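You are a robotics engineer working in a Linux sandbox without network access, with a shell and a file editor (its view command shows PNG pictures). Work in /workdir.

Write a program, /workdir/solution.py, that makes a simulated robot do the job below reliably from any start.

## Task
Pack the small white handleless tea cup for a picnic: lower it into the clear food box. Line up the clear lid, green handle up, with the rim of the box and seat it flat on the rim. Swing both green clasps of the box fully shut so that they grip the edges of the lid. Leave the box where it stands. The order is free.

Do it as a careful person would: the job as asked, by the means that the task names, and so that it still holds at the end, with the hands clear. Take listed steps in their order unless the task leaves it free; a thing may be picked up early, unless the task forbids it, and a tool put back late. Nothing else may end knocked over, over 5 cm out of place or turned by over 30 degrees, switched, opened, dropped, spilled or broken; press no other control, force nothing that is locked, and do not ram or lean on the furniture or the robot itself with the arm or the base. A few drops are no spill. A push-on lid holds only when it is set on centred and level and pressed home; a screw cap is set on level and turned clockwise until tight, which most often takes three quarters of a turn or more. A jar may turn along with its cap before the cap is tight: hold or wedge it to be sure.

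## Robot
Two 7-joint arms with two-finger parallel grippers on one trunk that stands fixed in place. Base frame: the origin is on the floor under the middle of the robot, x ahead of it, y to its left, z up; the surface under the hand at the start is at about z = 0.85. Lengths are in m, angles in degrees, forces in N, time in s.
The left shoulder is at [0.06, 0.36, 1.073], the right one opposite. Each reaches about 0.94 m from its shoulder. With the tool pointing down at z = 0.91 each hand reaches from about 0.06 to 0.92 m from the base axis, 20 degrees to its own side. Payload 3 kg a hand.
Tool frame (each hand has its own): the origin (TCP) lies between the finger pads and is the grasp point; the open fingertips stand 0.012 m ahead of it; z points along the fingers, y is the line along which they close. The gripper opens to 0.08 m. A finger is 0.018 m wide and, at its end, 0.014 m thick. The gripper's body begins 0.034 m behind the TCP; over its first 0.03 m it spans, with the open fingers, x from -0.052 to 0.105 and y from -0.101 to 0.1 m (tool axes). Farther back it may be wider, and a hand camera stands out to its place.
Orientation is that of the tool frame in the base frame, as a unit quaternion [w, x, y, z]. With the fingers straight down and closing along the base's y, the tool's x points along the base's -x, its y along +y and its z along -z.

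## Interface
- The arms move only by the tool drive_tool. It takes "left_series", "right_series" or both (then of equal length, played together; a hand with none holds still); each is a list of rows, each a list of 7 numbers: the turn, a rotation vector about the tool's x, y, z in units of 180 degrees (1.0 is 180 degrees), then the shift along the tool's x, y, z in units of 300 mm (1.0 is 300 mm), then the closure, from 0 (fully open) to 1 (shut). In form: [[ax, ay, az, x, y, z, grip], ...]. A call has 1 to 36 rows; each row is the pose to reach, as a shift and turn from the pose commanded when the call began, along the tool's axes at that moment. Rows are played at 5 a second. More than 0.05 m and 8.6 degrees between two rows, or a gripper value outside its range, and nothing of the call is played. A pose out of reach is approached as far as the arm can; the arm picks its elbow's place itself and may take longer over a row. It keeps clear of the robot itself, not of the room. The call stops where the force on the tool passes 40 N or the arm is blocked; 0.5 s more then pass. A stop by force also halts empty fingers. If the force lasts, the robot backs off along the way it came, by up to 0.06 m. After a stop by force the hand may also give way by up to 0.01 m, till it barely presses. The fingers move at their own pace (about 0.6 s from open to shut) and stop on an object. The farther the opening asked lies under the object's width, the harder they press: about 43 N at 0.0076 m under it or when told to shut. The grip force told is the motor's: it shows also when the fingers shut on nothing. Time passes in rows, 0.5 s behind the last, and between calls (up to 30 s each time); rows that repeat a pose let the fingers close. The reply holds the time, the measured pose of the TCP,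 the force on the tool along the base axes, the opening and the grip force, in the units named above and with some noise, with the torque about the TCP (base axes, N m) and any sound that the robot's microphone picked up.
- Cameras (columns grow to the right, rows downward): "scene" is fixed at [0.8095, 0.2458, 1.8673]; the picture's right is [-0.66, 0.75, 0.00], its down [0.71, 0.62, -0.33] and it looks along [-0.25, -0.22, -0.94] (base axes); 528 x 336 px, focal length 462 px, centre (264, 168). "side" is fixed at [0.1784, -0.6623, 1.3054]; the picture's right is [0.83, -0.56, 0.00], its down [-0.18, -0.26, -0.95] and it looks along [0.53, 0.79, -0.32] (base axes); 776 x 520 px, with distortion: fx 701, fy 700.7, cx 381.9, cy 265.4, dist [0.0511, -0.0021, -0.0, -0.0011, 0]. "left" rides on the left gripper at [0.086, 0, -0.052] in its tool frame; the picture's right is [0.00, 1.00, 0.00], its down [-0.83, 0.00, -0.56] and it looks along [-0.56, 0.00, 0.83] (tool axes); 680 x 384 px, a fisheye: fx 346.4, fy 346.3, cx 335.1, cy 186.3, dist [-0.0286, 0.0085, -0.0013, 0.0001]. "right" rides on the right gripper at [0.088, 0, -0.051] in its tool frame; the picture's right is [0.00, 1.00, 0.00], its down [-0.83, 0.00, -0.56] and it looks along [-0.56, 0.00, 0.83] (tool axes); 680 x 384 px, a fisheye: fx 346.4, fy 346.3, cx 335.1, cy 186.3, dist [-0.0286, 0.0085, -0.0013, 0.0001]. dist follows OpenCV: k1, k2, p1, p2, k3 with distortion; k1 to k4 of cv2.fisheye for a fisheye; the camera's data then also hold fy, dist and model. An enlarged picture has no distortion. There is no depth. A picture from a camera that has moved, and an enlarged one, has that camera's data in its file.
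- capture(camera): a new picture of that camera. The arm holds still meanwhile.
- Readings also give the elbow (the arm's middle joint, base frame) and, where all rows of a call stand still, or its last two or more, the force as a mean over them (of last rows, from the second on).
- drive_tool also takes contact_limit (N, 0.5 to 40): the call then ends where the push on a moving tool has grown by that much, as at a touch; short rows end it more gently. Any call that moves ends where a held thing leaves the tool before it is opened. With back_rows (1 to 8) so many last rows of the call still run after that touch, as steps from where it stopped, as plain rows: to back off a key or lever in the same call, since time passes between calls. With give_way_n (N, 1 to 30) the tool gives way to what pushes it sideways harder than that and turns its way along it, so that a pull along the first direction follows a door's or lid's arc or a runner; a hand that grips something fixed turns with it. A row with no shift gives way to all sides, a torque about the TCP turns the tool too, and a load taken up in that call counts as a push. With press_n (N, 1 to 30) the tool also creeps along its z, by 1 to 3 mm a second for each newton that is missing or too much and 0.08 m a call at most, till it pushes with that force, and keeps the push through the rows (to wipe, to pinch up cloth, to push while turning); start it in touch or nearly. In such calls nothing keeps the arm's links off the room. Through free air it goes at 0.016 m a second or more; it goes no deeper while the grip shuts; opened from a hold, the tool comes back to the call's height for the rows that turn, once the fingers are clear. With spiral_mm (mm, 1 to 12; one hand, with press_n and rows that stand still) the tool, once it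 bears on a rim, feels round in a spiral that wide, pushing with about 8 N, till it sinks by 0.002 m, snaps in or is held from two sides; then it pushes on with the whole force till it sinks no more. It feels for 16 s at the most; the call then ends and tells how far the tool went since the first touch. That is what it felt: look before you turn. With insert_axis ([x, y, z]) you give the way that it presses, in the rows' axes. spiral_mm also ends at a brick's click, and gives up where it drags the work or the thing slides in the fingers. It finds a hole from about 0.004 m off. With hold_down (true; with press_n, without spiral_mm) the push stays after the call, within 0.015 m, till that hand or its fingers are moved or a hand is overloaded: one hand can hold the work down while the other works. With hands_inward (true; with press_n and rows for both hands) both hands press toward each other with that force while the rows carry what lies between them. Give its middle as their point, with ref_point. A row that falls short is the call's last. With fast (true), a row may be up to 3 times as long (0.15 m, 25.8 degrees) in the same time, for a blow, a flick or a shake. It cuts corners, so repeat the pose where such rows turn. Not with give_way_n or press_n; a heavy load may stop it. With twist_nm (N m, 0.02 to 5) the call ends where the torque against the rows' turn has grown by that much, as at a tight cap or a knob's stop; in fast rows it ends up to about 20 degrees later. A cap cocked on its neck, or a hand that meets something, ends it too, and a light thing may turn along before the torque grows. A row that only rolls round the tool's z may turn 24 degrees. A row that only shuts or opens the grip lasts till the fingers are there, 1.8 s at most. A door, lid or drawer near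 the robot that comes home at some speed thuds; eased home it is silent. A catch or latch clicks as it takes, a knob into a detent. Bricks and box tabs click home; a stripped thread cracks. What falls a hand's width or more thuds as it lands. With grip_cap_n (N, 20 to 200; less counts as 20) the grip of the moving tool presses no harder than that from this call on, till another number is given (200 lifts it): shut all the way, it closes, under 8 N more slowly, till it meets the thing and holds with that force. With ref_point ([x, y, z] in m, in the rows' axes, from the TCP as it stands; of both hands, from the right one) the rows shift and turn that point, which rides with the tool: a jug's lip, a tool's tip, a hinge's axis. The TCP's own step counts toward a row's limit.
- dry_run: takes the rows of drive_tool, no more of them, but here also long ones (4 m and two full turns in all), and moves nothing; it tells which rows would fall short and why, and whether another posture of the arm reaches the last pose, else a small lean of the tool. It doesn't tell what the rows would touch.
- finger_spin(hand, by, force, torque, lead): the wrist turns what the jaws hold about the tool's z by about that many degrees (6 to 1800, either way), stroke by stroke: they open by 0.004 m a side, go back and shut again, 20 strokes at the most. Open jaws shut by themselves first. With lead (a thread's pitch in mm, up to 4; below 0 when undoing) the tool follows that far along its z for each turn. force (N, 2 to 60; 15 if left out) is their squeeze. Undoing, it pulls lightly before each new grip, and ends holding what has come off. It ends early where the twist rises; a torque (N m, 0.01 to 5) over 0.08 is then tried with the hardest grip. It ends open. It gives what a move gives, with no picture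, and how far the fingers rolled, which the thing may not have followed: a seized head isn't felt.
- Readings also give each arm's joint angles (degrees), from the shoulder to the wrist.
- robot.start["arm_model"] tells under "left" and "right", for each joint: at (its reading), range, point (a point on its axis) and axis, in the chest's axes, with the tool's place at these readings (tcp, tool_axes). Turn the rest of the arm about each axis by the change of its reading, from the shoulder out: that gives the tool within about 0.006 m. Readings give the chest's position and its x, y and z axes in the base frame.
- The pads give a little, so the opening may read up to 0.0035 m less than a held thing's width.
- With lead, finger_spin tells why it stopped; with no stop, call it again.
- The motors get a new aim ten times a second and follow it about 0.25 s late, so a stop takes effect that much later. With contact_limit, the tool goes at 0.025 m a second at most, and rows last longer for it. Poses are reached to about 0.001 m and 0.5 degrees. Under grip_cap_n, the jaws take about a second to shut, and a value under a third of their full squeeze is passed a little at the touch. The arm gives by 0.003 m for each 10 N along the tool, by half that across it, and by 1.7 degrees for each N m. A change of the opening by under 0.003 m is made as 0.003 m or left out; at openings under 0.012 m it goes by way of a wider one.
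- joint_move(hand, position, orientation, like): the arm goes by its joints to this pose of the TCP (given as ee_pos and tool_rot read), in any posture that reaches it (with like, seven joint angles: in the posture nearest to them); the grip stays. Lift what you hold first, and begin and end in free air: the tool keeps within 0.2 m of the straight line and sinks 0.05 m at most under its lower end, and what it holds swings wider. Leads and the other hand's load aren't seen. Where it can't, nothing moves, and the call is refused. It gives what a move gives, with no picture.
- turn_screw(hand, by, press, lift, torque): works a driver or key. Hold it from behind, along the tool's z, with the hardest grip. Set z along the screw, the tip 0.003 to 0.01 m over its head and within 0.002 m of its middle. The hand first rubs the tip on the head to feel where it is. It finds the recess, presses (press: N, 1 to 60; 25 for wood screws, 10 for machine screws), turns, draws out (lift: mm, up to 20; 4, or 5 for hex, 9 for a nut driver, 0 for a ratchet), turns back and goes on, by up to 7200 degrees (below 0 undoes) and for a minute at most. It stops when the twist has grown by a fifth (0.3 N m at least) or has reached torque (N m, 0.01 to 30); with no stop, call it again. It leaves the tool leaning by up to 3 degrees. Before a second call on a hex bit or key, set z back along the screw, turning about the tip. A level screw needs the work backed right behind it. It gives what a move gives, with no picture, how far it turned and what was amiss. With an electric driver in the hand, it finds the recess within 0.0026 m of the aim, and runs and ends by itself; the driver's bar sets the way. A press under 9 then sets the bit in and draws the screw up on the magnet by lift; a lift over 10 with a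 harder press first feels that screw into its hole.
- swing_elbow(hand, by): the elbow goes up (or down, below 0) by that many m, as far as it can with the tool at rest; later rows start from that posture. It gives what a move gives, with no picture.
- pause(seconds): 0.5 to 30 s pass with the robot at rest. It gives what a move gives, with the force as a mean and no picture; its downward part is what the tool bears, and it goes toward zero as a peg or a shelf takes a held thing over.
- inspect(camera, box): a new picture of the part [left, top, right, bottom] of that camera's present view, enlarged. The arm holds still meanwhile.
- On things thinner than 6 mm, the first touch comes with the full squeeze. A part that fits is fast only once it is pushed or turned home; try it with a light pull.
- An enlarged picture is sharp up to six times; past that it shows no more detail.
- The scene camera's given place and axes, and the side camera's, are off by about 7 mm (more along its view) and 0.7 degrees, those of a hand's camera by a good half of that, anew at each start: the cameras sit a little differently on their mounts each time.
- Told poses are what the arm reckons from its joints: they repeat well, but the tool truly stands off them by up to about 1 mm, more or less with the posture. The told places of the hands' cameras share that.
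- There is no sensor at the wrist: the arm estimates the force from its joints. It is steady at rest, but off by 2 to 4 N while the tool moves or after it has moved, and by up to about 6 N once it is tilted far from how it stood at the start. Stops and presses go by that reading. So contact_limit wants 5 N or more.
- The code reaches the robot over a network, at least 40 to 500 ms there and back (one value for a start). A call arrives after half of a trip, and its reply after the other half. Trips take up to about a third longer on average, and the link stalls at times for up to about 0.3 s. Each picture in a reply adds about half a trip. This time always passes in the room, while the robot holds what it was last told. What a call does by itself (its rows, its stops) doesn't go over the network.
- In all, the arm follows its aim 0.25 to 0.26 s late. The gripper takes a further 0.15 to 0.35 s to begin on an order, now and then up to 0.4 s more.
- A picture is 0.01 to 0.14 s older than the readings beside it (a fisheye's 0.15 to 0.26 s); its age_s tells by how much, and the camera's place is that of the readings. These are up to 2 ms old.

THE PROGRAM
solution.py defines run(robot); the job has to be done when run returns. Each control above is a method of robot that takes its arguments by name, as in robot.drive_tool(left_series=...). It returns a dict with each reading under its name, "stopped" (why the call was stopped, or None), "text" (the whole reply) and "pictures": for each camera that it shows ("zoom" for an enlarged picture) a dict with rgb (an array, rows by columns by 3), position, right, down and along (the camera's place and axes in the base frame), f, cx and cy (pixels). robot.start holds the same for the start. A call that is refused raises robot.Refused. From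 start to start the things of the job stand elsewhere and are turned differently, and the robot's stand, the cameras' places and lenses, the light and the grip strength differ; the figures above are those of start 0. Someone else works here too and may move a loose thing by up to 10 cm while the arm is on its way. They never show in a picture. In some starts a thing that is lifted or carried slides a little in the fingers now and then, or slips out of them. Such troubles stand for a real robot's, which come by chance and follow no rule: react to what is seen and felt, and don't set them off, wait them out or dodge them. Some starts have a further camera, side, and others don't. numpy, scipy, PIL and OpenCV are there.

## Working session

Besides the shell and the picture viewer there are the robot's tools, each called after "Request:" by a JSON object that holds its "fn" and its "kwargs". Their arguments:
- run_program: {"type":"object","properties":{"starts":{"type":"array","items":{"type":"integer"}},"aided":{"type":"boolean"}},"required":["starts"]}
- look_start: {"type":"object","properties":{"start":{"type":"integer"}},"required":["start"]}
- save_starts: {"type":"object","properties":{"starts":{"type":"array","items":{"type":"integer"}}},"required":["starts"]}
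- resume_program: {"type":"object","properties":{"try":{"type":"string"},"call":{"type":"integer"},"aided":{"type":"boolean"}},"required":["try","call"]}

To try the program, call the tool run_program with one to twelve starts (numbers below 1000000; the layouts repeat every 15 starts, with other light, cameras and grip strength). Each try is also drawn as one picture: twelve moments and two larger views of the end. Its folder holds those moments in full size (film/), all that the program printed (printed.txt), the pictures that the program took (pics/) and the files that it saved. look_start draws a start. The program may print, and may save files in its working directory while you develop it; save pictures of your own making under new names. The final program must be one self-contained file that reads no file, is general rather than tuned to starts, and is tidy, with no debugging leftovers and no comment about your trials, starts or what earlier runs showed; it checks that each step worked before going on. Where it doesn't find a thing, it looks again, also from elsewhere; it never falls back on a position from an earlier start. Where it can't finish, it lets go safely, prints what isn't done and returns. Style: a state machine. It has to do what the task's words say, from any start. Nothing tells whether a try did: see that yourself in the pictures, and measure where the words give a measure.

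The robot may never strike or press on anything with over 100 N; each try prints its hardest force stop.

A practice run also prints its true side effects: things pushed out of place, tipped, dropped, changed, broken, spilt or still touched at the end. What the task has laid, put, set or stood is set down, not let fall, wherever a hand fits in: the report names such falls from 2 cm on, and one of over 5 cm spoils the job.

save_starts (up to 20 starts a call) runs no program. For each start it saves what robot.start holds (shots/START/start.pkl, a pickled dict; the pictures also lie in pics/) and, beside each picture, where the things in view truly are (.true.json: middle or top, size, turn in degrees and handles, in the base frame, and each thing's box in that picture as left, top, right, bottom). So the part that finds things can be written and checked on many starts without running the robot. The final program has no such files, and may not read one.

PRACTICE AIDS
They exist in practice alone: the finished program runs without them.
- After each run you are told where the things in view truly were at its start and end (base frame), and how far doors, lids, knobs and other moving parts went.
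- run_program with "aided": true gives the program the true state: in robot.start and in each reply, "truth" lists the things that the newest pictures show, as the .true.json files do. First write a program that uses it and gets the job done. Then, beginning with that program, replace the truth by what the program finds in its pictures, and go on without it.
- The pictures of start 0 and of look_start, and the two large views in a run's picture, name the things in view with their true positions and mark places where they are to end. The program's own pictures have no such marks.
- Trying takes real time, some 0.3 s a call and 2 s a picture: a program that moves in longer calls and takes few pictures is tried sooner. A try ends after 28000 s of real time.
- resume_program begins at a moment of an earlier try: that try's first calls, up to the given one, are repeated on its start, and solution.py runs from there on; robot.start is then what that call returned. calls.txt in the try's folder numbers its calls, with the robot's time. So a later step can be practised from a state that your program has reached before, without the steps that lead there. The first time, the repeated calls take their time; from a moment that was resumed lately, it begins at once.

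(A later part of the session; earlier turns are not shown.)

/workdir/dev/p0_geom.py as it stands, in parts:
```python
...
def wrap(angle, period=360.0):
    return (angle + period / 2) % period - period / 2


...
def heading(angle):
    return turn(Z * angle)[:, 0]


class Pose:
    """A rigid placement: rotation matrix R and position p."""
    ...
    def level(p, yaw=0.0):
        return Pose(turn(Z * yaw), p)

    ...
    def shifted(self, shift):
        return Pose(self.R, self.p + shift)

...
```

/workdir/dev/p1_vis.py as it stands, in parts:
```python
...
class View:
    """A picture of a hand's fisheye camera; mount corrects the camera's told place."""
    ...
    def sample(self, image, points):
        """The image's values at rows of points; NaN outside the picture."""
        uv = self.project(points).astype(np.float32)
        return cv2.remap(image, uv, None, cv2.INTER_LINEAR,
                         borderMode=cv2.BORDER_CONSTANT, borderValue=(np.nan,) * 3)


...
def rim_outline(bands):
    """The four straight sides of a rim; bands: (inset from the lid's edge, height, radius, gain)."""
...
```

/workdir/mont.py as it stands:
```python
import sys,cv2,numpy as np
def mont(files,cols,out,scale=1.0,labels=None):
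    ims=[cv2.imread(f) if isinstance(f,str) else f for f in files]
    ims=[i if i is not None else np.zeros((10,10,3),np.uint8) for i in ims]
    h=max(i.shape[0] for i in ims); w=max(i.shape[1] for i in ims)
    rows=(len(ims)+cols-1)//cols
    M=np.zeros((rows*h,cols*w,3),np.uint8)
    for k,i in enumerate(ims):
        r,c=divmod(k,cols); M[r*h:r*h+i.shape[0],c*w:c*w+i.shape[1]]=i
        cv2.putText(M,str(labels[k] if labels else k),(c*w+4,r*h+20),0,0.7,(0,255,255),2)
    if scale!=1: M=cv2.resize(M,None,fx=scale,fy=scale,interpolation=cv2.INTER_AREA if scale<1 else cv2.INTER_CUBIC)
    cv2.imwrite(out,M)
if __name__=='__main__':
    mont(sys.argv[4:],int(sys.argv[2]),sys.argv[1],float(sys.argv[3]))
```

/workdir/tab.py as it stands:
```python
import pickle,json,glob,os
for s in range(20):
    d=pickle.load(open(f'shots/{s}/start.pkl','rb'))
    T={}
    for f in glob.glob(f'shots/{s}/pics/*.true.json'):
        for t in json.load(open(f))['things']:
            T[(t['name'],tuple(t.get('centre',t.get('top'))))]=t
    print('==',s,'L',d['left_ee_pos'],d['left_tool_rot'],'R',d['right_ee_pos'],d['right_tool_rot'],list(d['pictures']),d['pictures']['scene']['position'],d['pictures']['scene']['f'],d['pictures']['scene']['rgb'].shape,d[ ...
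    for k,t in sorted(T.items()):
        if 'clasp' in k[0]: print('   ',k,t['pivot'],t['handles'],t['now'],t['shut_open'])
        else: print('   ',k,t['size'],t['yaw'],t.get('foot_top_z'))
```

```bash
cd /workdir; python3 tab.py; cat shots/4/pics/000_left.true.json | head -c 3000; ls shots/4/pics runs/011_start1/pics
```

```text
== 0 L [0.5637, 0.3906, 1.1977] [0.0, 0.0, 1.0, 0.0] R [0.6503, -0.1766, 1.1804] [0.0, 0.001, 1.0, 0.0] ['scene', 'right', 'left', 'side'] [0.8095 0.2458 1.8673] 461.6 (336, 528, 3) (384, 680, 3) 346.4 [0.0001, -0.0, 1.0728]
    ('clear box', (0.642, 0.108, 0.933)) [0.122, 0.166] 165.0 None
    ('clear box lid', (0.685, -0.167, 0.869)) [0.124, 0.168, 0.038] -177.0 [0.85, 0.888]
    ('clear food box', (0.642, 0.108, 0.891)) [0.118, 0.162, 0.083] 165.0 [0.85, 0.933]
    ('green box clasp', (0.615, 0.009, 0.913)) [0.619, 0.024, 0.916] [[0.615, 0.007, 0.911]] 100.0 [0.0, 150.0]
    ('green box clasp', (0.669, 0.207, 0.913)) [0.665, 0.191, 0.916] [[0.669, 0.209, 0.911]] 100.0 [0.0, 150.0]
    ('lunch plate', (0.9, -0.02, 0.862)) [0.22, 0.217, 0.025] -90.0 [0.85, 0.875]
    ('small tea cup', (0.676, 0.275, 0.885)) [0.062, 0.062, 0.07] 34.0 [0.85, 0.92]
== 1 L [0.5033, 0.2765, 1.1613] [0.0, 0.001, 1.0, 0.0] R [0.4979, -0.1698, 1.251] [0.0, 0.0, 1.0, 0.0] ['scene', 'right', 'left', 'side'] [0.6663 0.2061 1.9009] 427.0 (336, 528, 3) (384, 680, 3) 346.4 [-0.0001, -0.0001, 1.073]
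    ('clear box', (0.561, 0.079, 0.933)) [0.122, 0.166] 179.0 None
    ('clear box lid', (0.572, -0.207, 0.869)) [0.124, 0.168, 0.038] -11.0 [0.85, 0.888]
    ('clear food box', (0.561, 0.079, 0.891)) [0.118, 0.162, 0.083] 179.0 [0.85, 0.933]
    ('green box clasp', (0.559, -0.024, 0.913)) [0.559, -0.008, 0.916] [[0.559, -0.026, 0.911]] 100.0 [0.0, 150.0]
    ('green box clasp', (0.563, 0.182, 0.913)) [0.563, 0.165, 0.916] [[0.563, 0.184, 0.911]] 100.0 [0.0, 150.0]
    ('small tea cup', (0.574, 0.367, 0.885)) [0.062, 0.062, 0.07] -90.0 [0.85, 0.92]
== 2 L [0.5802, 0.3182, 1.2388] [0.0, 0.0, 1.0, 0.0] R [0.5615, -0.1877, 1.1615] [0.0, 0.0, 1.0, 0.0] ['scene', 'right', 'left', 'side'] [0.6761 0.0044 1.9016] 461.6 (336, 528, 3) (384, 680, 3) 346.4 [-0.0, -0.0001, 1.073]
    ('clear box', (0.603, 0.021, 0.933)) [0.122, 0.166] -163.0 None
    ('clear box lid', (0.669, -0.186, 0.869)) [0.124, 0.168, 0.038] -171.0 [0.85, 0.888]
    ('clear food box', (0.603, 0.021, 0.891)) [0.118, 0.162, 0.083] -163.0 [0.85, 0.933]
    ('green box clasp', (0.573, 0.119, 0.913)) [0.577, 0.104, 0.916] [[0.572, 0.121, 0.911]] 100.0 [0.0, 150.0]
    ('green box clasp', (0.633, -0.077, 0.913)) [0.629, -0.062, 0.916] [[0.634, -0.079, 0.911]] 100.0 [0.0, 150.0]
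    ('small tea cup', (0.58, 0.189, 0.885)) [0.062, 0.062, 0.07] 139.0 [0.85, 0.92]
== 3 L [0.4501, 0.3618, 1.216] [0.0, 0.0, 1.0, 0.0] R [0.5869, -0.0693, 1.2375] [0.0, 0.001, 1.0, 0.0] ['scene', 'right', 'left', 'side'] [0.561  0.2672 1.8632] 461.6 (336, 528, 3) (384, 680, 3) 346.4 [-0.0, 0.0, 1.073]
    ('clear box', (0.621, 0.183, 0.933)) [0.122, 0.166] 161.0 None
    ('clear box lid', (0.616, -0.102, 0.869)) [0.124, 0.168, 0.038] -106.0 [0.85, 0.888]
    ('clear food box', (0.621, 0.183, 0.891)) [0.118, 0.162, 0.083] 161.0 [0.85, 0.933]
    ('green box clasp', (0.587, 0.086, 0.913)) [0.593, 0.101, 0.916] [[0.587, 0.084, 0.911]] 100.0 [0.0, 150.0]
    ('green box clasp', (0.655, 0.28, 0.913)) [0.65, 0.265, 0.916] [[0.656, 0.282, 0.911]] 100.0 [0.0, 150.0]
    ('small tea cup', (0.591, 0.328, 0.885)) [0.062, 0.062, 0.07] 176.0 [0.85, 0.92]
== 4 L [0.3929, 0.35, 1.1927] [-0.001, 0.0, 1.0, -0.001] R [0.6096, -0.0884, 1.2275] [0.0, 0.0, 1.0, 0.0] ['scene', 'right', 'left', 'side'] [0.3915 0.2057 1.8449] 461.6 (336, 528, 3) (384, 680, 3) 346.4 [0.0, 0.0001, 1.0729]
    ('clear box', (0.632, 0.18, 0.933)) [0.122, 0.166] 87.0 None
    ('clear box lid', (0.563, -0.075, 0.869)) [0.124, 0.168, 0.038] 140.0 [0.85, 0.888]
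    ('clear food box', (0.632, 0.18, 0.891)) [0.118, 0.162, 0.083] 87.0 [0.85, 0.933]
    ('green box clasp', (0.529, 0.185, 0.913)) [0.546, 0.184, 0.916] [[0.527, 0.185, 0.911]] 100.0 [0.0, 150.0]
    ('green box clasp', (0.735, 0.175, 0.913)) [0.718, 0.176, 0.916] [[0.737, 0.175, 0.911]] 100.0 [0.0, 150.0]
    ('lunch plate', (0.85, -0.02, 0.862)) [0.22, 0.217, 0.025] -90.0 [0.85, 0.875]
    ('small tea cup', (0.635, 0.311, 0.885)) [0.062, 0.062, 0.07] 112.0 [0.85, 0.92]
== 5 L [0.6484, 0.2295, 1.1641] [0.0, 0.0, 1.0, 0.0] R [0.6293, -0.2322, 1.2281] [0.0, 0.001, 1.0, 0.0] ['scene', 'right', 'left', 'side'] [0.3063 0.0554 1.8159] 461.6 (336, 528, 3) (384, 680, 3) 346.4 [-0.0001, -0.0003, 1.0729]
    ('clear box', (0.616, -0.002, 0.933)) [0.122, 0.166] 179.0 None
    ('clear box lid', (0.59, -0.241, 0.869)) [0.124, 0.168, 0.038] 38.0 [0.85, 0.888]
    ('clear food box', (0.616, -0.002, 0.891)) [0.118, 0.162, 0.083] 179.0 [0.85, 0.933]
    ('green box clasp', (0.614, -0.105, 0.913)) [0.614, -0.089, 0.916] [[0.614, -0.107, 0.911]] 100.0 [0.0, 150.0]
    ('green box clasp', (0.618, 0.101, 0.913)) [0.618, 0.084, 0.916] [[0.618, 0.103, 0.911]] 100.0 [0.0, 150.0]
    ('lid', (1.035, 0.24, 0.949)) [0.061, 0.061, 0.014] -70.0 [0.942, 0.956]
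    ('mug', (0.86, 0.13, 0.897)) [0.116, 0.078, 0.095] 110.0 [0.85, 0.945]
    ('plastic board', (0.87, 0.38, 0.855)) [0.3, 0.19, 0.011] -88.0 [0.85, 0.861]
    ('small tea cup', (0.73, 0.152, 0.885)) [0.062, 0.062, 0.07] -30.0 [0.85, 0.92]
    ('teaspoon', (0.94, 0.19, 0.857)) [0.14, 0.029, 0.014] -5.0 [0.85, 0.864]
== 6 L [0.5549, 0.3603, 1.1448] [-0.001, 0.0, 1.0, 0.001] R [0.598, -0.2025, 1.1822] [0.001, 0.0, 1.0, 0.0] ['scene', 'right', 'left', 'side'] [ 0.5484 -0.0359  1.8601] 439.2 (336, 528, 3) (384, 680, 3) 346.4 [0.0002, -0.0, 1.0731]
    ('clear box', (0.616, 0.077, 0.933)) [0.122, 0.166] -140.0 None
    ('clear box lid', (0.526, -0.147, 0.869)) [0.124, 0.168, 0.038] -3.0 [0.85, 0.888]
    ('clear food box', (0.616, 0.077, 0.891)) [0.118, 0.162, 0.083] -140.0 [0.85, 0.933]
    ('green box clasp', (0.55, 0.155, 0.913)) [0.56, 0.143, 0.916] [[0.548, 0.157, 0.911]] 100.0 [0.0, 150.0]
    ('green box clasp', (0.682, -0.002, 0.913)) [0.672, 0.011, 0.916] [[0.684, -0.003, 0.911]] 100.0 [0.0, 150.0]
    ('lunch plate', (0.85, -0.02, 0.862)) [0.22, 0.217, 0.025] -90.0 [0.85, 0.875]
    ('mug', (0.81, 0.18, 0.897)) [0.116, 0.078, 0.095] 110.0 [0.85, 0.945]
    ('plastic board', (0.82, 0.43, 0.855)) [0.3, 0.19, 0.011] -88.0 [0.85, 0.861]
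    ('small tea cup', (0.531, 0.29, 0.885)) [0.062, 0.062, 0.07] -38.0 [0.85, 0.92]
== 7 L [0.4786, 0.3363, 1.2209] [0.0, 0.0, 1.0, 0.0] R [0.4785, -0.0773, 1.2515] [-0.001, -0.001, 1.0, -0.001] ['scene', 'right', 'left', 'side'] [ 0.5753 -0.0467  1.9298] 325.9 (336, 528, 3) (384, 680, 3) 346.4 [0.0, 0.0, 1.073]
    ('clear box', (0.648, 0.207, 0.933)) [0.122, 0.166] 97.0 None
    ('clear box lid', (0.636, -0.186, 0.869)) [0.124, 0.168, 0.038] -19.0 [0.85, 0.888]
    ('clear food box', (0.648, 0.207, 0.891)) [0.118, 0.162, 0.083] 97.0 [0.85, 0.933]
    ('green box clasp', (0.546, 0.194, 0.913)) [0.562, 0.196, 0.916] [[0.544, 0.194, 0.911]] 100.0 [0.0, 150.0]
    ('green box clasp', (0.75, 0.219, 0.913)) [0.734, 0.217, 0.916] [[0.752, 0.22, 0.911]] 100.0 [0.0, 150.0]
    ('small tea cup', (0.581, 0.355, 0.885)) [0.062, 0.062, 0.07] 96.0 [0.85, 0.92]
== 8 L [0.4636, 0.2945, 1.1744] [0.001, 0.001, 1.0, 0.0] R [0.5293, -0.1457, 1.2248] [0.0, 0.0, 1.0, 0.0] ['scene', 'right', 'left', 'side'] [0.7124 0.2209 1.8743] 461.6 (336, 528, 3) (384, 680, 3) 346.4 [-0.0, -0.0, 1.0729]
    ('clear box', (0.555, 0.062, 0.933)) [0.122, 0.166] -110.0 None
    ('clear box lid', (0.618, -0.209, 0.869)) [0.124, 0.168, 0.038] -136.0 [0.85, 0.888]
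    ('clear food box', (0.555, 0.062, 0.891)) [0.118, 0.162, 0.083] -110.0 [0.85, 0.933]
    ('green box clasp', (0.459, 0.097, 0.913)) [0.474, 0.091, 0.916] [[0.456, 0.098, 0.911]] 100.0 [0.0, 150.0]
    ('green box clasp', (0.652, 0.027, 0.913)) [0.636, 0.032, 0.916] [[0.654, 0.026, 0.911]] 100.0 [0.0, 150.0]
    ('small tea cup', (0.591, 0.225, 0.885)) [0.062, 0.062, 0.07] 143.0 [0.85, 0.92]
== 9 L [0.5912, 0.2385, 1.1827] [-0.001, 0.001, 1.0, 0.001] R [0.5297, -0.1907, 1.2044] [0.0, 0.0, 1.0, 0.0] ['scene', 'right', 'left', 'side'] [ 0.8113 -0.2362  1.8355] 327.3 (336, 528, 3) (384, 680, 3) 346.4 [0.0001, -0.0001, 1.0731]
    ('clear box', (0.694, 0.009, 0.933)) [0.122, 0.166] -3.0 None
    ('clear box lid', (0.677, -0.22, 0.869)) [0.124, 0.168, 0.038] 74.0 [0.85, 0.888]
    ('clear food box', (0.694, 0.009, 0.891)) [0.118, 0.162, 0.083] -3.0 [0.85, 0.933]
    ('green box clasp', (0.688, -0.094, 0.913)) [0.689, -0.078, 0.916] [[0.688, -0.096, 0.911]] 100.0 [0.0, 150.0]
    ('green box clasp', (0.7, 0.111, 0.913)) [0.699, 0.095, 0.916] [[0.7, 0.114, 0.911]] 100.0 [0.0, 150.0]
    ('mug', (0.86, 0.18, 0.897)) [0.116, 0.078, 0.095] 110.0 [0.85, 0.945]
    ('small tea cup', (0.57, 0.176, 0.885)) [0.062, 0.062, 0.07] 121.0 [0.85, 0.92]
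== 10 L [0.6286, 0.2449, 1.1631] [-0.001, -0.001, 1.0, 0.0] R [0.574, -0.3084, 1.2258] [0.0, 0.0, 1.0, 0.0] ['scene', 'right', 'left', 'side'] [0.2785 0.0479 1.9185] 461.6 (336, 528, 3) (384, 680, 3) 346.4 [0.0001, 0.0001, 1.0731]
    ('clear box', (0.561, -0.029, 0.933)) [0.122, 0.166] -179.0 None
    ('clear box lid', (0.635, -0.249, 0.869)) [0.124, 0.168, 0.038] -52.0 [0.85, 0.888]
    ('clear food box', (0.561, -0.029, 0.891)) [0.118, 0.162, 0.083] -179.0 [0.85, 0.933]
    ('emptied jam jar', (0.985, 0.29, 0.901)) [0.072, 0.072, 0.103] -70.0 [0.85, 0.953]
    ('green box clasp', (0.558, 0.074, 0.913)) [0.559, 0.057, 0.916] [[0.558, 0.076, 0.911]] 100.0 [0.0, 150.0]
    ('green box clasp', (0.564, -0.132, 0.913)) [0.563, -0.115, 0.916] [[0.564, -0.134, 0.911]] 100.0 [0.0, 150.0]
    ('lid', (0.985, 0.29, 0.949)) [0.061, 0.061, 0.014] -70.0 [0.942, 0.956]
    ('mug', (0.81, 0.18, 0.897)) [0.116, 0.078, 0.095] 110.0 [0.85, 0.945]
    ('plastic board', (0.82, 0.43, 0.855)) [0.3, 0.19, 0.011] -88.0 [0.85, 0.861]
    ('small tea cup', (0.51, 0.259, 0.885)) [0.062, 0.062, 0.07] 66.0 [0.85, 0.92]
    ('teaspoon', (0.89, 0.24, 0.857)) [0.14, 0.029, 0.014] -5.0 [0.85, 0.864]
    ('tumbler', (0.95, 0.17, 0.896)) [0.08, 0.078, 0.092] -90.0 [0.85, 0.942]
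== 11 L [0.4759, 0.2853, 1.1555] [0.0, 0.0, 1.0, 0.0] R [0.6251, -0.1132, 1.1837] [0.0, 0.001, 1.0, 0.0] ['scene', 'right', 'left', 'side'] [ 0.5066 -0.1094  1.9543] 431.1 (336, 528, 3) (384, 680, 3) 346.4 [-0.0, 0.0, 1.073]
    ('clear box', (0.663, 0.109, 0.933)) [0.122, 0.166] 130.0 None
    ('clear box lid', (0.751, -0.249, 0.869)) [0.124, 0.168, 0.038] 37.0 [0.85, 0.888]
    ('clear food box', (0.663, 0.109, 0.891)) [0.118, 0.162, 0.083] 130.0 [0.85, 0.933]
    ('green box clasp', (0.585, 0.042, 0.913)) [0.597, 0.053, 0.916] [[0.583, 0.041, 0.911]] 100.0 [0.0, 150.0]
    ('green box clasp', (0.741, 0.175, 0.913)) [0.729, 0.165, 0.916] [[0.743, 0.177, 0.911]] 100.0 [0.0, 150.0]
    ('small tea cup', (0.759, 0.262, 0.885)) [0.062, 0.062, 0.07] 114.0 [0.85, 0.92]
== 12 L [0.5428, 0.2833, 1.1717] [0.0, 0.0, 1.0, 0.0] R [0.6378, -0.2768, 1.2235] [0.0, 0.0, 1.0, -0.001] ['scene', 'right', 'left', 'side'] [ 0.8673 -0.0618  1.836 ] 418.3 (336, 528, 3) (384, 680, 3) 346.4 [0.0, 0.0002, 1.0731]
    ('clear box', (0.65, -0.01, 0.933)) [0.122, 0.166] 114.0 None
    ('clear box lid', (0.683, -0.209, 0.869)) [0.124, 0.168, 0.038] 180.0 [0.85, 0.888]
    ('clear food box', (0.65, -0.01, 0.891)) [0.118, 0.162, 0.083] 114.0 [0.85, 0.933]
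    ('green box clasp', (0.556, -0.051, 0.913)) [0.571, -0.045, 0.916] [[0.554, -0.052, 0.911]] 100.0 [0.0, 150.0]
    ('green box clasp', (0.744, 0.031, 0.913)) [0.729, 0.024, 0.916] [[0.746, 0.032, 0.911]] 100.0 [0.0, 150.0]
    ('mug', (0.86, 0.23, 0.897)) [0.116, 0.078, 0.095] 110.0 [0.85, 0.945]
    ('small tea cup', (0.742, 0.242, 0.885)) [0.062, 0.062, 0.07] 96.0 [0.85, 0.92]
== 13 L [0.5948, 0.2334, 1.1594] [0.0, 0.0, 1.0, 0.0] R [0.5966, -0.2008, 1.2326] [0.0, 0.001, 1.0, 0.0] ['scene', 'right', 'left', 'side'] [0.2499 0.1673 1.9277] 461.6 (336, 528, 3) (384, 680, 3) 346.4 [0.0, 0.0002, 1.073]
    ('clear box', (0.611, 0.042, 0.933)) [0.122, 0.166] 116.0 None
    ('clear box lid', (0.629, -0.252, 0.869)) [0.124, 0.168, 0.038] -136.0 [0.85, 0.888]
    ('clear food box', (0.611, 0.042, 0.891)) [0.118, 0.162, 0.083] 116.0 [0.85, 0.933]
    ('green box clasp', (0.519, -0.003, 0.913)) [0.533, 0.004, 0.916] [[0.517, -0.004, 0.911]] 100.0 [0.0, 150.0]
    ('green box clasp', (0.703, 0.087, 0.913)) [0.689, 0.08, 0.916] [[0.705, 0.088, 0.911]] 100.0 [0.0, 150.0]
    ('mug', (0.86, 0.18, 0.897)) [0.116, 0.078, 0.095] 110.0 [0.85, 0.945]
    ('small tea cup', (0.601, 0.332, 0.885)) [0.062, 0.062, 0.07] -130.0 [0.85, 0.92]
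== 14 L [0.4931, 0.2295, 1.153] [0.0, 0.0, 1.0, 0.0] R [0.5068, -0.2012, 1.1707] [0.0, 0.0, 1.0, 0.0] ['scene', 'right', 'left', 'side'] [0.6431 0.0411 1.8704] 459.4 (336, 528, 3) (384, 680, 3) 346.4 [0.0001, 0.0, 1.0729]
    ('clear box', (0.663, 0.003, 0.933)) [0.122, 0.166] -70.0 None
    ('clear box lid', (0.619, -0.24, 0.869)) [0.124, 0.168, 0.038] -94.0 [0.85, 0.888]
    ('clear food box', (0.663, 0.003, 0.891)) [0.118, 0.162, 0.083] -70.0 [0.85, 0.933]
    ('green box clasp', (0.566, -0.032, 0.913)) [0.582, -0.026, 0.916] [[0.564, -0.032, 0.911]] 100.0 [0.0, 150.0]
    ('green box clasp', (0.76, 0.037, 0.913)) [0.744, 0.032, 0.916] [[0.762, 0.038, 0.911]] 100.0 [0.0, 150.0]
    ('small tea cup', (0.702, 0.219, 0.885)) [0.062, 0.062, 0.07] -101.0 [0.85, 0.92]
== 15 L [0.5258, 0.2583, 1.1837] [0.0, 0.0, 1.0, 0.0] R [0.4754, -0.0933, 1.1863] [0.0, 0.0, 1.0, 0.0] ['scene', 'right', 'left', 'side'] [0.6983 0.1501 1.8762] 461.6 (336, 528, 3) (384, 680, 3) 346.4 [0.0001, -0.0001, 1.073]
    ('clear box', (0.642, 0.108, 0.933)) [0.122, 0.166] 165.0 None
    ('clear box lid', (0.685, -0.167, 0.869)) [0.124, 0.168, 0.038] -177.0 [0.85, 0.888]
    ('clear food box', (0.642, 0.108, 0.891)) [0.118, 0.162, 0.083] 165.0 [0.85, 0.933]
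    ('green box clasp', (0.615, 0.009, 0.913)) [0.619, 0.024, 0.916] [[0.615, 0.007, 0.911]] 100.0 [0.0, 150.0]
    ('green box clasp', (0.669, 0.207, 0.913)) [0.665, 0.192, 0.916] [[0.669, 0.209, 0.911]] 100.0 [0.0, 150.0]
    ('small tea cup', (0.676, 0.275, 0.885)) [0.062, 0.062, 0.07] 34.0 [0.85, 0.92]
== 16 L [0.5459, 0.3226, 1.2165] [0.0, 0.0, 1.0, 0.0] R [0.5389, -0.1638, 1.1801] [0.0, 0.0, 1.0, 0.0] ['scene', 'right', 'left', 'side'] [0.7101 0.2956 2.2382] 461.6 (336, 528, 3) (384, 680, 3) 346.4 [0.0002, -0.0002, 1.0729]
    ('clear box', (0.561, 0.079, 0.933)) [0.122, 0.166] 179.0 None
    ('clear box lid', (0.572, -0.207, 0.869)) [0.124, 0.168, 0.038] -11.0 [0.85, 0.888]
    ('clear food box', (0.561, 0.079, 0.891)) [0.118, 0.162, 0.083] 179.0 [0.85, 0.933]
    ('green box clasp', (0.559, -0.024, 0.913)) [0.559, -0.008, 0.916] [[0.559, -0.026, 0.911]] 100.0 [0.0, 150.0]
    ('green box clasp', (0.563, 0.182, 0.913)) [0.563, 0.165, 0.916] [[0.563, 0.184, 0.911]] 100.0 [0.0, 150.0]
    ('small tea cup', (0.574, 0.367, 0.885)) [0.062, 0.062, 0.07] -90.0 [0.85, 0.92]
== 17 L [0.5064, 0.1811, 1.2356] [0.0, 0.0, 1.0, 0.0] R [0.4821, -0.2268, 1.2386] [0.0, 0.0, 1.0, 0.0] ['scene', 'right', 'left', 'side'] [0.6925 0.1387 1.8513] 461.6 (336, 528, 3) (384, 680, 3) 346.4 [0.0001, 0.0001, 1.0731]
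    ('clear box', (0.603, 0.021, 0.933)) [0.122, 0.166] -163.0 None
    ('clear box lid', (0.669, -0.186, 0.869)) [0.124, 0.168, 0.038] -171.0 [0.85, 0.888]
    ('clear food box', (0.603, 0.021, 0.891)) [0.118, 0.162, 0.083] -163.0 [0.85, 0.933]
    ('green box clasp', (0.573, 0.119, 0.913)) [0.577, 0.104, 0.916] [[0.572, 0.121, 0.911]] 100.0 [0.0, 150.0]
    ('green box clasp', (0.633, -0.077, 0.913)) [0.629, -0.062, 0.916] [[0.634, -0.079, 0.911]] 100.0 [0.0, 150.0]
    ('small tea cup', (0.58, 0.189, 0.885)) [0.062, 0.062, 0.07] 139.0 [0.85, 0.92]
== 18 L [0.4965, 0.3951, 1.1617] [0.0, 0.0, 1.0, 0.0] R [0.5474, -0.1177, 1.1802] [0.001, 0.0, 1.0, 0.0] ['scene', 'right', 'left', 'side'] [0.5662 0.0583 1.8936] 384.9 (336, 528, 3) (384, 680, 3) 346.4 [0.0, 0.0001, 1.073]
    ('clear box', (0.621, 0.183, 0.933)) [0.122, 0.166] 161.0 None
    ('clear box lid', (0.616, -0.102, 0.869)) [0.124, 0.168, 0.038] -106.0 [0.85, 0.888]
    ('clear food box', (0.621, 0.183, 0.891)) [0.118, 0.162, 0.083] 161.0 [0.85, 0.933]
    ('green box clasp', (0.587, 0.086, 0.913)) [0.593, 0.101, 0.916] [[0.587, 0.084, 0.911]] 100.0 [0.0, 150.0]
    ('green box clasp', (0.655, 0.28, 0.913)) [0.65, 0.265, 0.916] [[0.656, 0.282, 0.911]] 100.0 [0.0, 150.0]
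    ('small tea cup', (0.591, 0.328, 0.885)) [0.062, 0.062, 0.07] 176.0 [0.85, 0.92]
== 19 L [0.4554, 0.3864, 1.1606] [0.001, 0.001, 1.0, 0.0] R [0.4743, -0.0998, 1.2395] [-0.001, 0.0, 1.0, 0.0] ['scene', 'right', 'left', 'side'] [0.6865 0.1805 1.8536] 461.6 (336, 528, 3) (384, 680, 3) 346.4 [-0.0001, 0.0001, 1.0731]
    ('clear box', (0.632, 0.18, 0.933)) [0.122, 0.166] 87.0 None
    ('clear box lid', (0.563, -0.075, 0.869)) [0.124, 0.168, 0.038] 140.0 [0.85, 0.888]
    ('clear food box', (0.632, 0.18, 0.891)) [0.118, 0.162, 0.083] 87.0 [0.85, 0.933]
    ('green box clasp', (0.529, 0.185, 0.913)) [0.546, 0.184, 0.916] [[0.527, 0.185, 0.911]] 100.0 [0.0, 150.0]
    ('green box clasp', (0.735, 0.175, 0.913)) [0.718, 0.176, 0.916] [[0.737, 0.175, 0.911]] 100.0 [0.0, 150.0]
    ('small tea cup', (0.635, 0.311, 0.885)) [0.062, 0.062, 0.07] 112.0 [0.85, 0.92]
{"time_s": 0.0, "things": [{"name": "small tea cup", "centre": [0.635, 0.311, 0.885], "size": [0.062, 0.062, 0.07], "yaw": 112.0, "tilt": 0, "foot_top_z": [0.85, 0.92], "box": [283, 205, 329, 268]}, {"name": "clear food box", "centre": [0.632, 0.18, 0.891], "size": [0.118, 0.162, 0.083], "yaw": 87.0, "tilt": 0, "foot_top_z": [0.85, 0.933], "box": [159, 173, 265, 296]}, {"name": "clear box lid", "centre": [0.563, -0.075, 0.869], "size": [0.124, 0.168, 0.038], "yaw": 140.0, "tilt": 0, "foot_top_z": [0.85, 0.888], "box": [46, 124, 132, 228]}, {"name": "clear box", "top": [0.632, 0.18, 0.933], "size": [0.122, 0.166], "yaw": 87.0}, {"name": "green box clasp", "centre": [0.529, 0.185, 0.913], "handles": [[0.527, 0.185, 0.911]], "moves": "turns", "axis": [-0.05, -1.0, 0.0], "pivot": [0.546, 0.184, 0.916], "now": 100.0, "shut_open": [0.0, 150.0], "box": [173, 177, 230, 201]}, {"name": "green box clasp", "centre": [0.735, 0.175,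 0.913], "handles": [[0.737, 0.175, 0.911]], "moves": "turns", "axis": [0.05, 1.0, 0.0], "pivot": [0.718, 0.176, 0.916], "now": 100.0, "shut_open": [0.0, 150.0], "box": [202, 281, 248, 298]}, {"name": "lunch plate", "centre": [0.85, -0.02, 0.862], "size": [0.22, 0.217, 0.025], "yaw": -90.0, "tilt": 0, "foot_top_z": [0.85, 0.875], "box": [108, 264, 181, 328]}]}runs/011_start1/pics:
000_left.json
000_left.png
000_right.json
000_right.png
000_scene.json
000_scene.png
000_side.json
000_side.png
005_left.json
005_left.png
006_zoom.json
006_zoom.png
007_zoom.json
007_zoom.png
010_left.json
010_left.png
011_zoom.json
011_zoom.png
012_zoom.json
012_zoom.png
014_left.json
014_left.png
015_zoom.json
015_zoom.png
016_zoom.json
016_zoom.png
019_left.json
019_left.png
020_zoom.json
020_zoom.png
021_zoom.json
021_zoom.png
023_left.json
023_left.png
024_zoom.json
024_zoom.png
025_zoom.json
025_zoom.png
028_left.json
028_left.png
029_zoom.json
029_zoom.png
030_zoom.json
030_zoom.png
032_left.json
032_left.png
035_left.json
035_left.png
038_right.json
038_right.png
039_zoom.json
039_zoom.png
040_zoom.json
040_zoom.png
043_right.json
043_right.png
044_zoom.json
044_zoom.png
045_zoom.json
045_zoom.png
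048_right.json
048_right.png
049_zoom.json
049_zoom.png
050_zoom.json
050_zoom.png
052_right.json
052_right.png
053_zoom.json
053_zoom.png
054_zoom.json
054_zoom.png
057_right.json
057_right.png
058_zoom.json
058_zoom.png
059_zoom.json
059_zoom.png
061_right.json
061_right.png
062_zoom.json
062_zoom.png
063_zoom.json
063_zoom.png
067_right.json
067_right.png
069_right.json
069_right.png
072_right.json
072_right.png
074_right.json
074_right.png

shots/4/pics:
000_left.json
000_left.png
000_left.true.json
000_right.json
000_right.png
000_right.true.json
000_scene.json
000_scene.png
000_scene.true.json
000_side.json
000_side.png
000_side.true.json
```

```bash
cd /workdir; python3 - <<'E'
import pickle,cv2
from mont import mont
log=pickle.load(open('runs/011_start8/log.pkl','rb'))
ims=[l['c']['rgb'][...,::-1].copy() for l in log if not l['tag'].endswith('z')]
mont(ims[:9],3,'/tmp/a.png',1.0)
mont(ims[9:],3,'/tmp/b.png',1.0)
E
```

```text
(no output)
```

View /tmp/a.png

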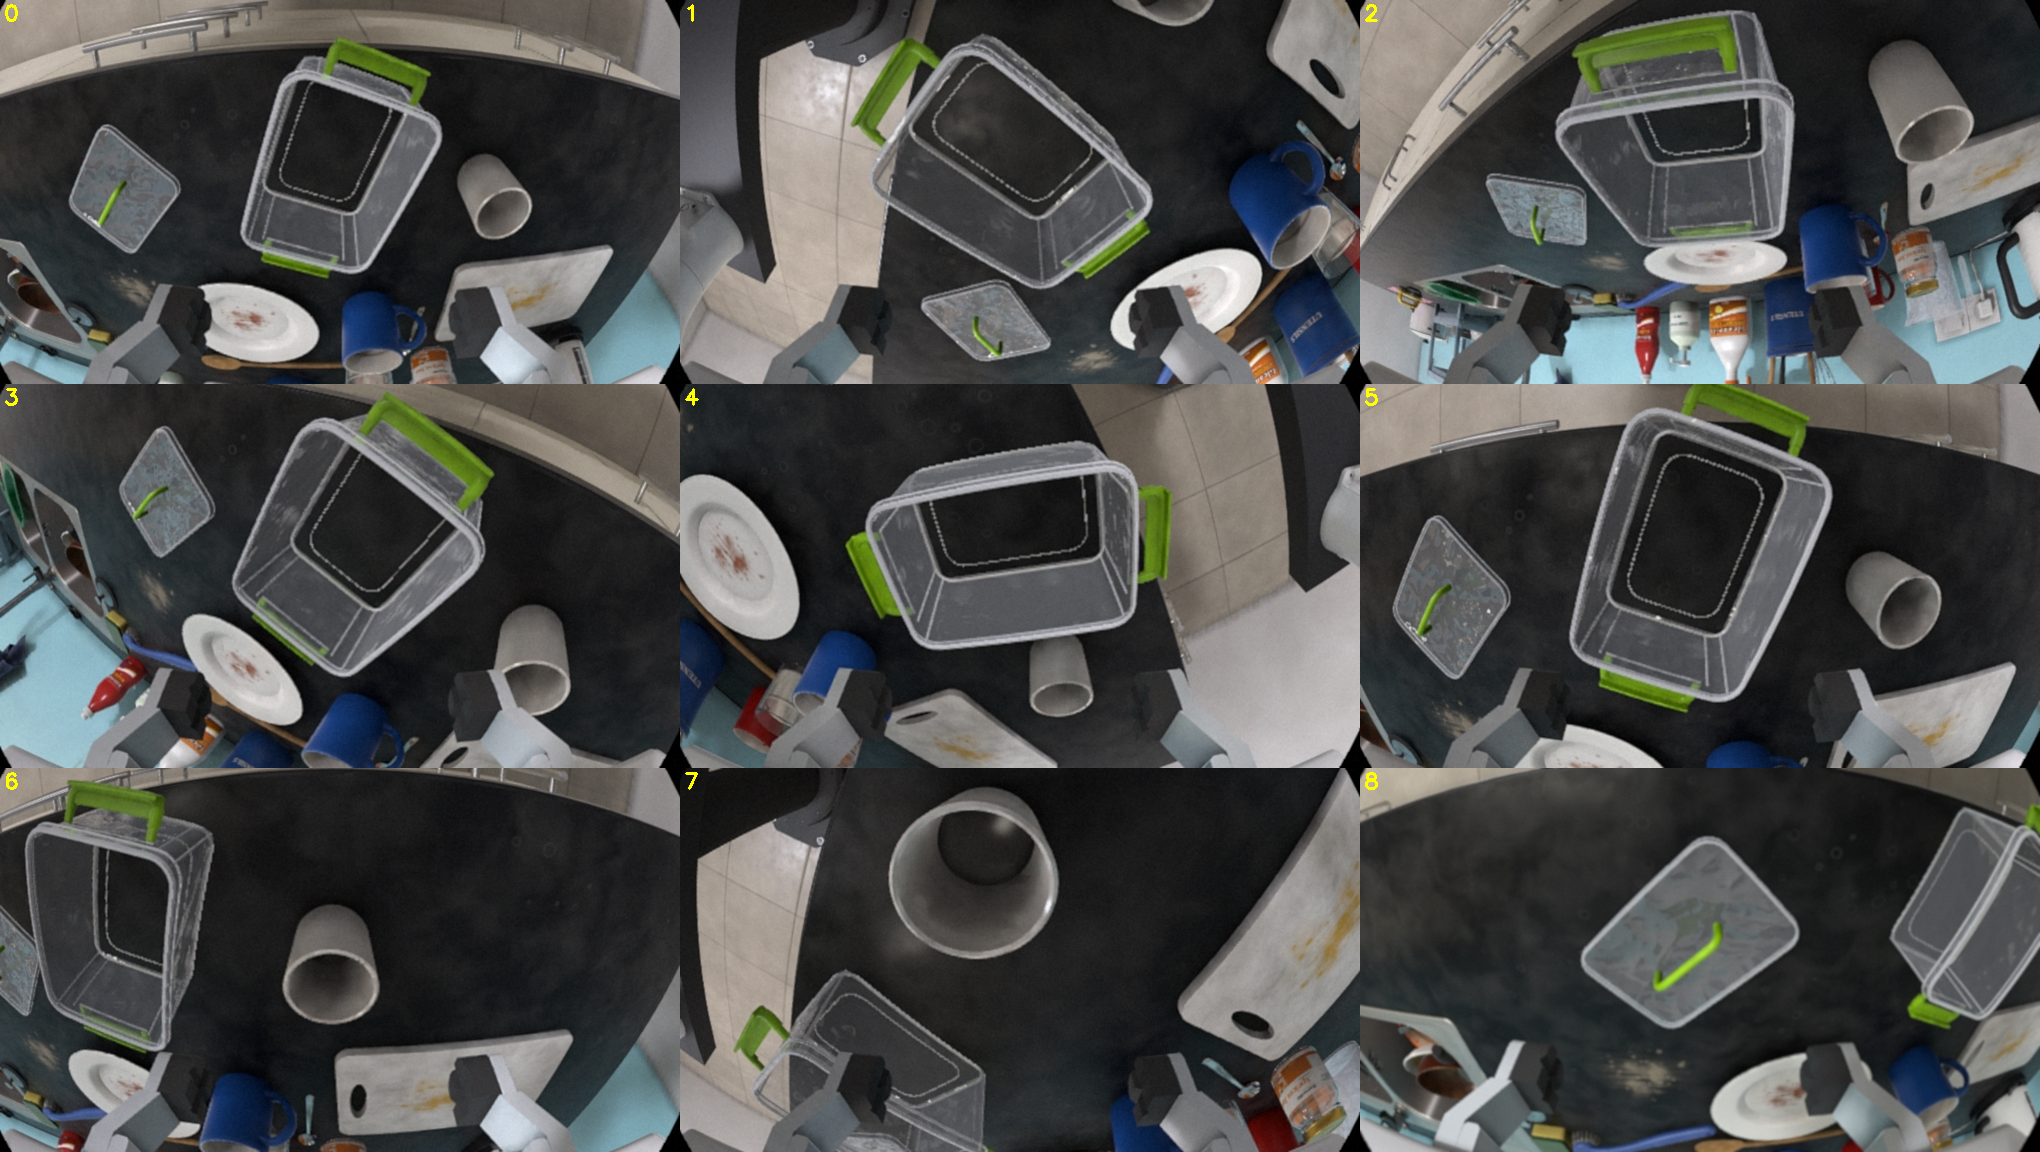

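```bash
cd /workdir; cat > dev/p2_find.py <<'E'


class Overhead:
    """The counter and its surroundings as a grid of cells, for searching pictures from above."""

    CELL = 0.0025
    POINTS = np.stack(np.meshgrid(np.arange(0.3, 1.05, CELL), np.arange(-0.65, 0.65, CELL), [0.0],
                                  indexing="ij"), axis=-1)[:, :, 0]

    @classmethod
    def warp(cls, view, image, height):
        return np.nan_to_num(view.sample(image, cls.POINTS + Z * height))

    @classmethod
    def gather(cls, image, offsets):
        """For every cell, the mean of the image at these offsets from it."""
        cells = np.rint(offsets[:, :2] / cls.CELL).astype(int)
        edge = np.abs(cells).max()
        padded, (rows, columns) = np.pad(image, edge), image.shape
        return sum(padded[i:i + rows, j:j + columns] for i, j in cells + edge) / len(cells)


def spot(view, shape, foot):
    """The likeliest level pose, anywhere in the picture, of a rim with its green parts."""
    rim, green = shape.outlines[0], shape.green
    pale = cv2.GaussianBlur(Overhead.warp(view, view.pale, foot + rim.points[0, 0, 2]), (0, 0), 1.2)
    lime = cv2.dilate(Overhead.warp(view, view.lime, foot + green[:, 2].mean()), np.ones((3, 3)))
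    xx, xy, yy = (cv2.Sobel(pale, -1, *order) for order in ((0, 2), (1, 1), (2, 0)))
    best, pose = -1.0, None
    for yaw in range(0, 180, 3):
        frame = Pose.level([0, 0, foot], yaw)
        ridges = []
        for axis in (0, 1):
            nx, ny, _ = frame.R[:, 1 - axis]
            ridge = np.clip(-(nx * nx * xx + 2 * nx * ny * xy + ny * ny * yy) / 0.08, 0, 1)
            ridges.append(Overhead.gather(ridge, frame(rim.points[rim.tangents[:, axis] > 0, 0][::4])))
        score = np.sqrt(ridges[0] * ridges[1]) * (0.1 + Overhead.gather(lime, frame(green)))
        cell = np.unravel_index(np.argmax(score), score.shape)
        if score[cell] > best:
            best, pose = score[cell], frame.shifted(Overhead.POINTS[cell])
    return pose, best


def cup_scores(view, feet, margin):
    """How much the picture looks like an upright cup standing at each of these places."""
    outward = np.array([heading(a) for a in np.arange(0, 360, 9.0)])
    rim = feet[:, None] + Z * CUP_HEIGHT + outward * CUP_RADIUS
    base = feet[:, None] + Z * CUP_FOOT[1] + outward * CUP_FOOT[0]
    extent = [np.sum((ring - view.pose.p) * outward, axis=2) / (view.pose.p[2] - ring[..., 2])
              for ring in (rim, base)]
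    edge = np.where((extent[0] > extent[1])[..., None], rim, base)
    inside, outside = (view.sample(view.pale, edge + outward * m) for m in (-margin, margin))
    contrast = np.clip((inside - outside) / (inside + outside + 0.1) / 0.4, -1, 1)
    wall, within = (view.sample(view.pale, rim - outward * m) for m in (0.0013, 0.0013 + 1.5 * margin))
    lip = np.clip((wall - within) / (wall + within + 0.1) / 0.15, -1, 1)
    return np.nan_to_num(contrast).mean(axis=1), np.nan_to_num(lip).mean(axis=1)
E
cat > dev/t_spot.py <<'E'
import pickle,sys,json,time,glob
sys.path.insert(0,'/workdir')
exec(open('dev/p0_geom.py').read())
HALF_LENGTH,HALF_WIDTH,CORNER=0.084,0.062,0.018
CUP_HEIGHT,CUP_RADIUS,CUP_FOOT=0.07,0.031,(0.028,0.002)
exec(open('dev/p1_vis.py').read())
exec(open('dev/p2_find.py').read())
from mont import mont
I=Pose(np.eye(3),np.zeros(3))
class S: pass
BOX=S(); BOX.outlines=[rim_outline([(0.004,0.0815,0.0016,1),(0.002,0.075,0.0008,0.8)])]
BOX.green=np.array([[s*0.11,t,0.063] for s in(1,-1) for t in np.linspace(-0.028,0.028,7)])
LID=S(); LID.outlines=[rim_outline([(0.0012,0.008,0.001,1),(0.0005,0.0005,0.0006,0.9)])]
LID.green=np.array([[t,0,0.035] for t in np.linspace(-0.028,0.028,9)])
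def truth(T,name):
    t=[t for t in T if t['name']==name]
    return Pose.level([*t[0]['centre'][:2],t[0]['foot_top_z'][0]],t[0]['yaw']+90) if t else None
if __name__=='__main__':
  for n in range(20):
    st=pickle.load(open(f'shots/{n}/start.pkl','rb'))
    T=sum([json.load(open(f))['things'] for f in glob.glob(f'shots/{n}/pics/*.true.json')],[])
    for h in('left','right'):
        v=View(st['pictures'][h],I); out=f'{n} {h:5s}'
        t0=time.time()
        for name,sh in(('clear food box',BOX),('clear box lid',LID)):
            P,s=spot(v,sh,0.85); t=truth(T,name)
            out+=f' | {name[6:]:8s} s={s:.2f} d={np.linalg.norm(P.p-t.p)*1e3:5.0f} a={wrap(P.yaw-t.yaw,180):4.0f}'
        t1=time.time()
        feet=Overhead.POINTS[::2,::2].reshape(-1,3)+Z*0.85
        a,b=np.concatenate([cup_scores(v,f,0.004) for f in np.array_split(feet,4)],axis=1)
        sc=a+0.5*b; k=np.argmax(sc); t=truth(T,'small tea cup'); d=np.linalg.norm(feet-t.p,axis=1)
        out+=f' | cup {a[k]:.2f} {b[k]:.2f} d={d[k]*1e3:4.0f} near {sc[d<0.02].max():.2f} other {sc[d>0.04].max():.2f}  t {t1-t0:.1f} {time.time()-t1:.1f}'
        print(out)
E
python3 dev/t_spot.py
```

```text
0 left  | food box s=1.10 d=    2 a=   0 | box lid  s=0.91 d=    4 a=   0 | cup 1.00 0.82 d=   1 near 1.41 other 0.46  t 0.9 0.9
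0 right | food box s=1.10 d=   11 a=   0 | box lid  s=0.81 d=    6 a=   0 | cup 0.46 0.43 d= 774 near 0.67 other 0.68  t 0.9 0.9
1 left  | food box s=1.08 d=    5 a=   1 | box lid  s=0.87 d=   18 a=  -1 | cup 1.00 0.83 d=   4 near 1.41 other 0.51  t 1.0 0.9
1 right | food box s=1.10 d=    4 a=   1 | box lid  s=1.10 d=    6 a=   2 | cup 0.96 0.28 d=   2 near 1.10 other 0.56  t 0.9 0.9
2 left  | food box s=1.09 d=    2 a=   1 | box lid  s=0.89 d=    4 a=   0 | cup 1.00 0.91 d=   1 near 1.46 other 0.42  t 0.9 0.8
2 right | food box s=1.10 d=    6 a=   1 | box lid  s=1.10 d=    5 a=   0 | cup 0.62 0.42 d=   5 near 0.83 other 0.60  t 0.9 0.7
3 left  | food box s=1.10 d=    4 a=   1 | box lid  s=1.03 d=    4 a=   1 | cup 0.81 0.58 d=   2 near 1.10 other 0.48  t 0.9 0.8
3 right | food box s=0.94 d=    1 a=  -2 | box lid  s=1.10 d=    6 a=   1 | cup 0.85 0.60 d=   2 near 1.15 other 0.65  t 1.1 0.8
4 left  | food box s=0.70 d=    2 a=   0 | box lid  s=1.06 d=    3 a=  -2 | cup 0.75 0.76 d=   5 near 1.13 other 0.48  t 0.9 0.9
4 right | food box s=1.10 d=    7 a=   0 | box lid  s=0.52 d=    6 a=   1 | cup 0.66 0.24 d=   5 near 0.79 other 0.47  t 1.0 1.0
5 left  | food box s=1.10 d=    7 a=   1 | box lid  s=0.57 d=   19 a=  -2 | cup 1.00 1.00 d=   3 near 1.50 other 0.48  t 1.0 0.8
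5 right | food box s=0.69 d=    5 a=   1 | box lid  s=0.70 d=    1 a=   4 | cup 0.42 0.67 d=   8 near 0.76 other 0.56  t 1.0 0.8
6 left  | food box s=0.47 d=   13 a=  -1 | box lid  s=0.45 d=  256 a= -45 | cup 0.87 0.80 d=   5 near 1.27 other 0.43  t 1.0 0.8
6 right | food box s=0.80 d=    1 a=   2 | box lid  s=0.37 d=  360 a= -72 | cup 0.41 0.48 d= 818 near 0.45 other 0.65  t 1.0 0.8
7 left  | food box s=1.08 d=   12 a=  -1 | box lid  s=0.85 d=   13 a=   1 | cup 0.88 0.72 d=  12 near 1.24 other 0.51  t 1.0 0.8
7 right | food box s=1.07 d=    8 a=   2 | box lid  s=1.10 d=    7 a=   1 | cup 0.97 0.43 d=   8 near 1.19 other 0.49  t 1.0 0.8
8 left  | food box s=1.04 d=    7 a=  -1 | box lid  s=0.95 d=    8 a=   1 | cup 0.96 0.97 d=   6 near 1.44 other 0.54  t 0.9 0.7
8 right | food box s=1.10 d=   12 a=  -1 | box lid  s=1.10 d=    9 a=  -2 | cup 0.85 0.57 d=  15 near 1.13 other 0.59  t 1.0 0.8
9 left  | food box s=1.01 d=    7 a=   0 | box lid  s=0.89 d=    7 a=   1 | cup 1.00 0.94 d=   5 near 1.47 other 0.47  t 1.0 0.8
9 right | food box s=1.05 d=    2 a=  -3 | box lid  s=1.07 d=    1 a=  -2 | cup 1.00 0.83 d=   5 near 1.42 other 0.48  t 1.0 0.8
10 left  | food box s=0.82 d=    7 a=  -1 | box lid  s=0.50 d=    8 a=   1 | cup 0.39 0.11 d= 506 near 0.00 other 0.44  t 1.0 0.8
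10 right | food box s=1.10 d=    4 a=  -1 | box lid  s=1.06 d=    3 a=   1 | cup 0.47 0.09 d=   4 near 0.52 other 0.51  t 0.9 0.8
11 left  | food box s=1.02 d=    3 a=  -1 | box lid  s=0.83 d=   14 a=  -1 | cup 0.70 0.87 d=   7 near 1.14 other 0.43  t 1.0 0.8
11 right | food box s=1.04 d=    2 a=  -1 | box lid  s=1.10 d=    4 a=  -1 | cup 0.29 0.65 d=   3 near 0.61 other 0.52  t 1.0 0.8
12 left  | food box s=1.02 d=    9 a=   0 | box lid  s=1.04 d=   10 a=   0 | cup 0.99 0.92 d=  10 near 1.45 other 0.47  t 1.0 0.9
12 right | food box s=0.95 d=    4 a=   0 | box lid  s=1.10 d=    3 a=   0 | cup 0.62 0.69 d=   4 near 0.96 other 0.57  t 1.3 1.1
13 left  | food box s=1.10 d=    4 a=   1 | box lid  s=0.82 d=   15 a=   1 | cup 1.00 0.26 d=   7 near 1.13 other 0.50  t 1.1 0.8
13 right | food box s=0.76 d=   10 a=   1 | box lid  s=1.09 d=   10 a=  -2 | cup 0.98 0.04 d=  12 near 1.00 other 0.60  t 1.3 1.0
14 left  | food box s=0.80 d=    6 a=   1 | box lid  s=1.09 d=    8 a=   1 | cup 0.88 0.76 d=   3 near 1.27 other 0.50  t 1.3 1.0
14 right | food box s=0.58 d=   15 a=   1 | box lid  s=1.08 d=    6 a=  -2 | cup 0.46 0.78 d=  10 near 0.85 other 0.50  t 1.4 1.0
15 left  | food box s=1.10 d=    5 a=   0 | box lid  s=1.00 d=    9 a=   0 | cup 0.94 0.64 d=   6 near 1.26 other 0.53  t 1.0 1.0
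15 right | food box s=1.09 d=    7 a=   0 | box lid  s=1.10 d=    8 a=   0 | cup 0.70 0.53 d=   6 near 0.97 other 0.49  t 1.8 0.9
16 left  | food box s=1.10 d=    2 a=   1 | box lid  s=0.87 d=   13 a=  -1 | cup 1.00 0.88 d=   2 near 1.44 other 0.49  t 1.0 0.8
16 right | food box s=0.98 d=    4 a=   1 | box lid  s=1.10 d=    3 a=  -1 | cup 0.64 0.23 d=   7 near 0.76 other 0.51  t 1.2 0.9
17 left  | food box s=1.04 d=    3 a=   1 | box lid  s=0.97 d=    7 a=   0 | cup 0.75 0.76 d=   5 near 1.12 other 0.49  t 1.3 1.0
17 right | food box s=0.92 d=    7 a=   1 | box lid  s=1.10 d=    7 a=   0 | cup 0.31 0.58 d=   8 near 0.60 other 0.49  t 1.4 0.9
18 left  | food box s=0.83 d=    2 a=  -2 | box lid  s=1.03 d=    9 a=   1 | cup 0.99 0.80 d=   3 near 1.39 other 0.51  t 0.9 0.7
18 right | food box s=0.86 d=    4 a=   1 | box lid  s=1.07 d=    6 a=  -2 | cup 0.77 0.18 d=   3 near 0.86 other 0.49  t 0.9 0.7
19 left  | food box s=0.78 d=    5 a=   0 | box lid  s=1.09 d=    4 a=   1 | cup 0.80 0.68 d=   6 near 1.14 other 0.42  t 1.0 0.8
19 right | food box s=0.82 d=    8 a=  -3 | box lid  s=1.10 d=    5 a=  -2 | cup 0.58 0.40 d=   9 near 0.78 other 0.55  t 0.9 0.7
```

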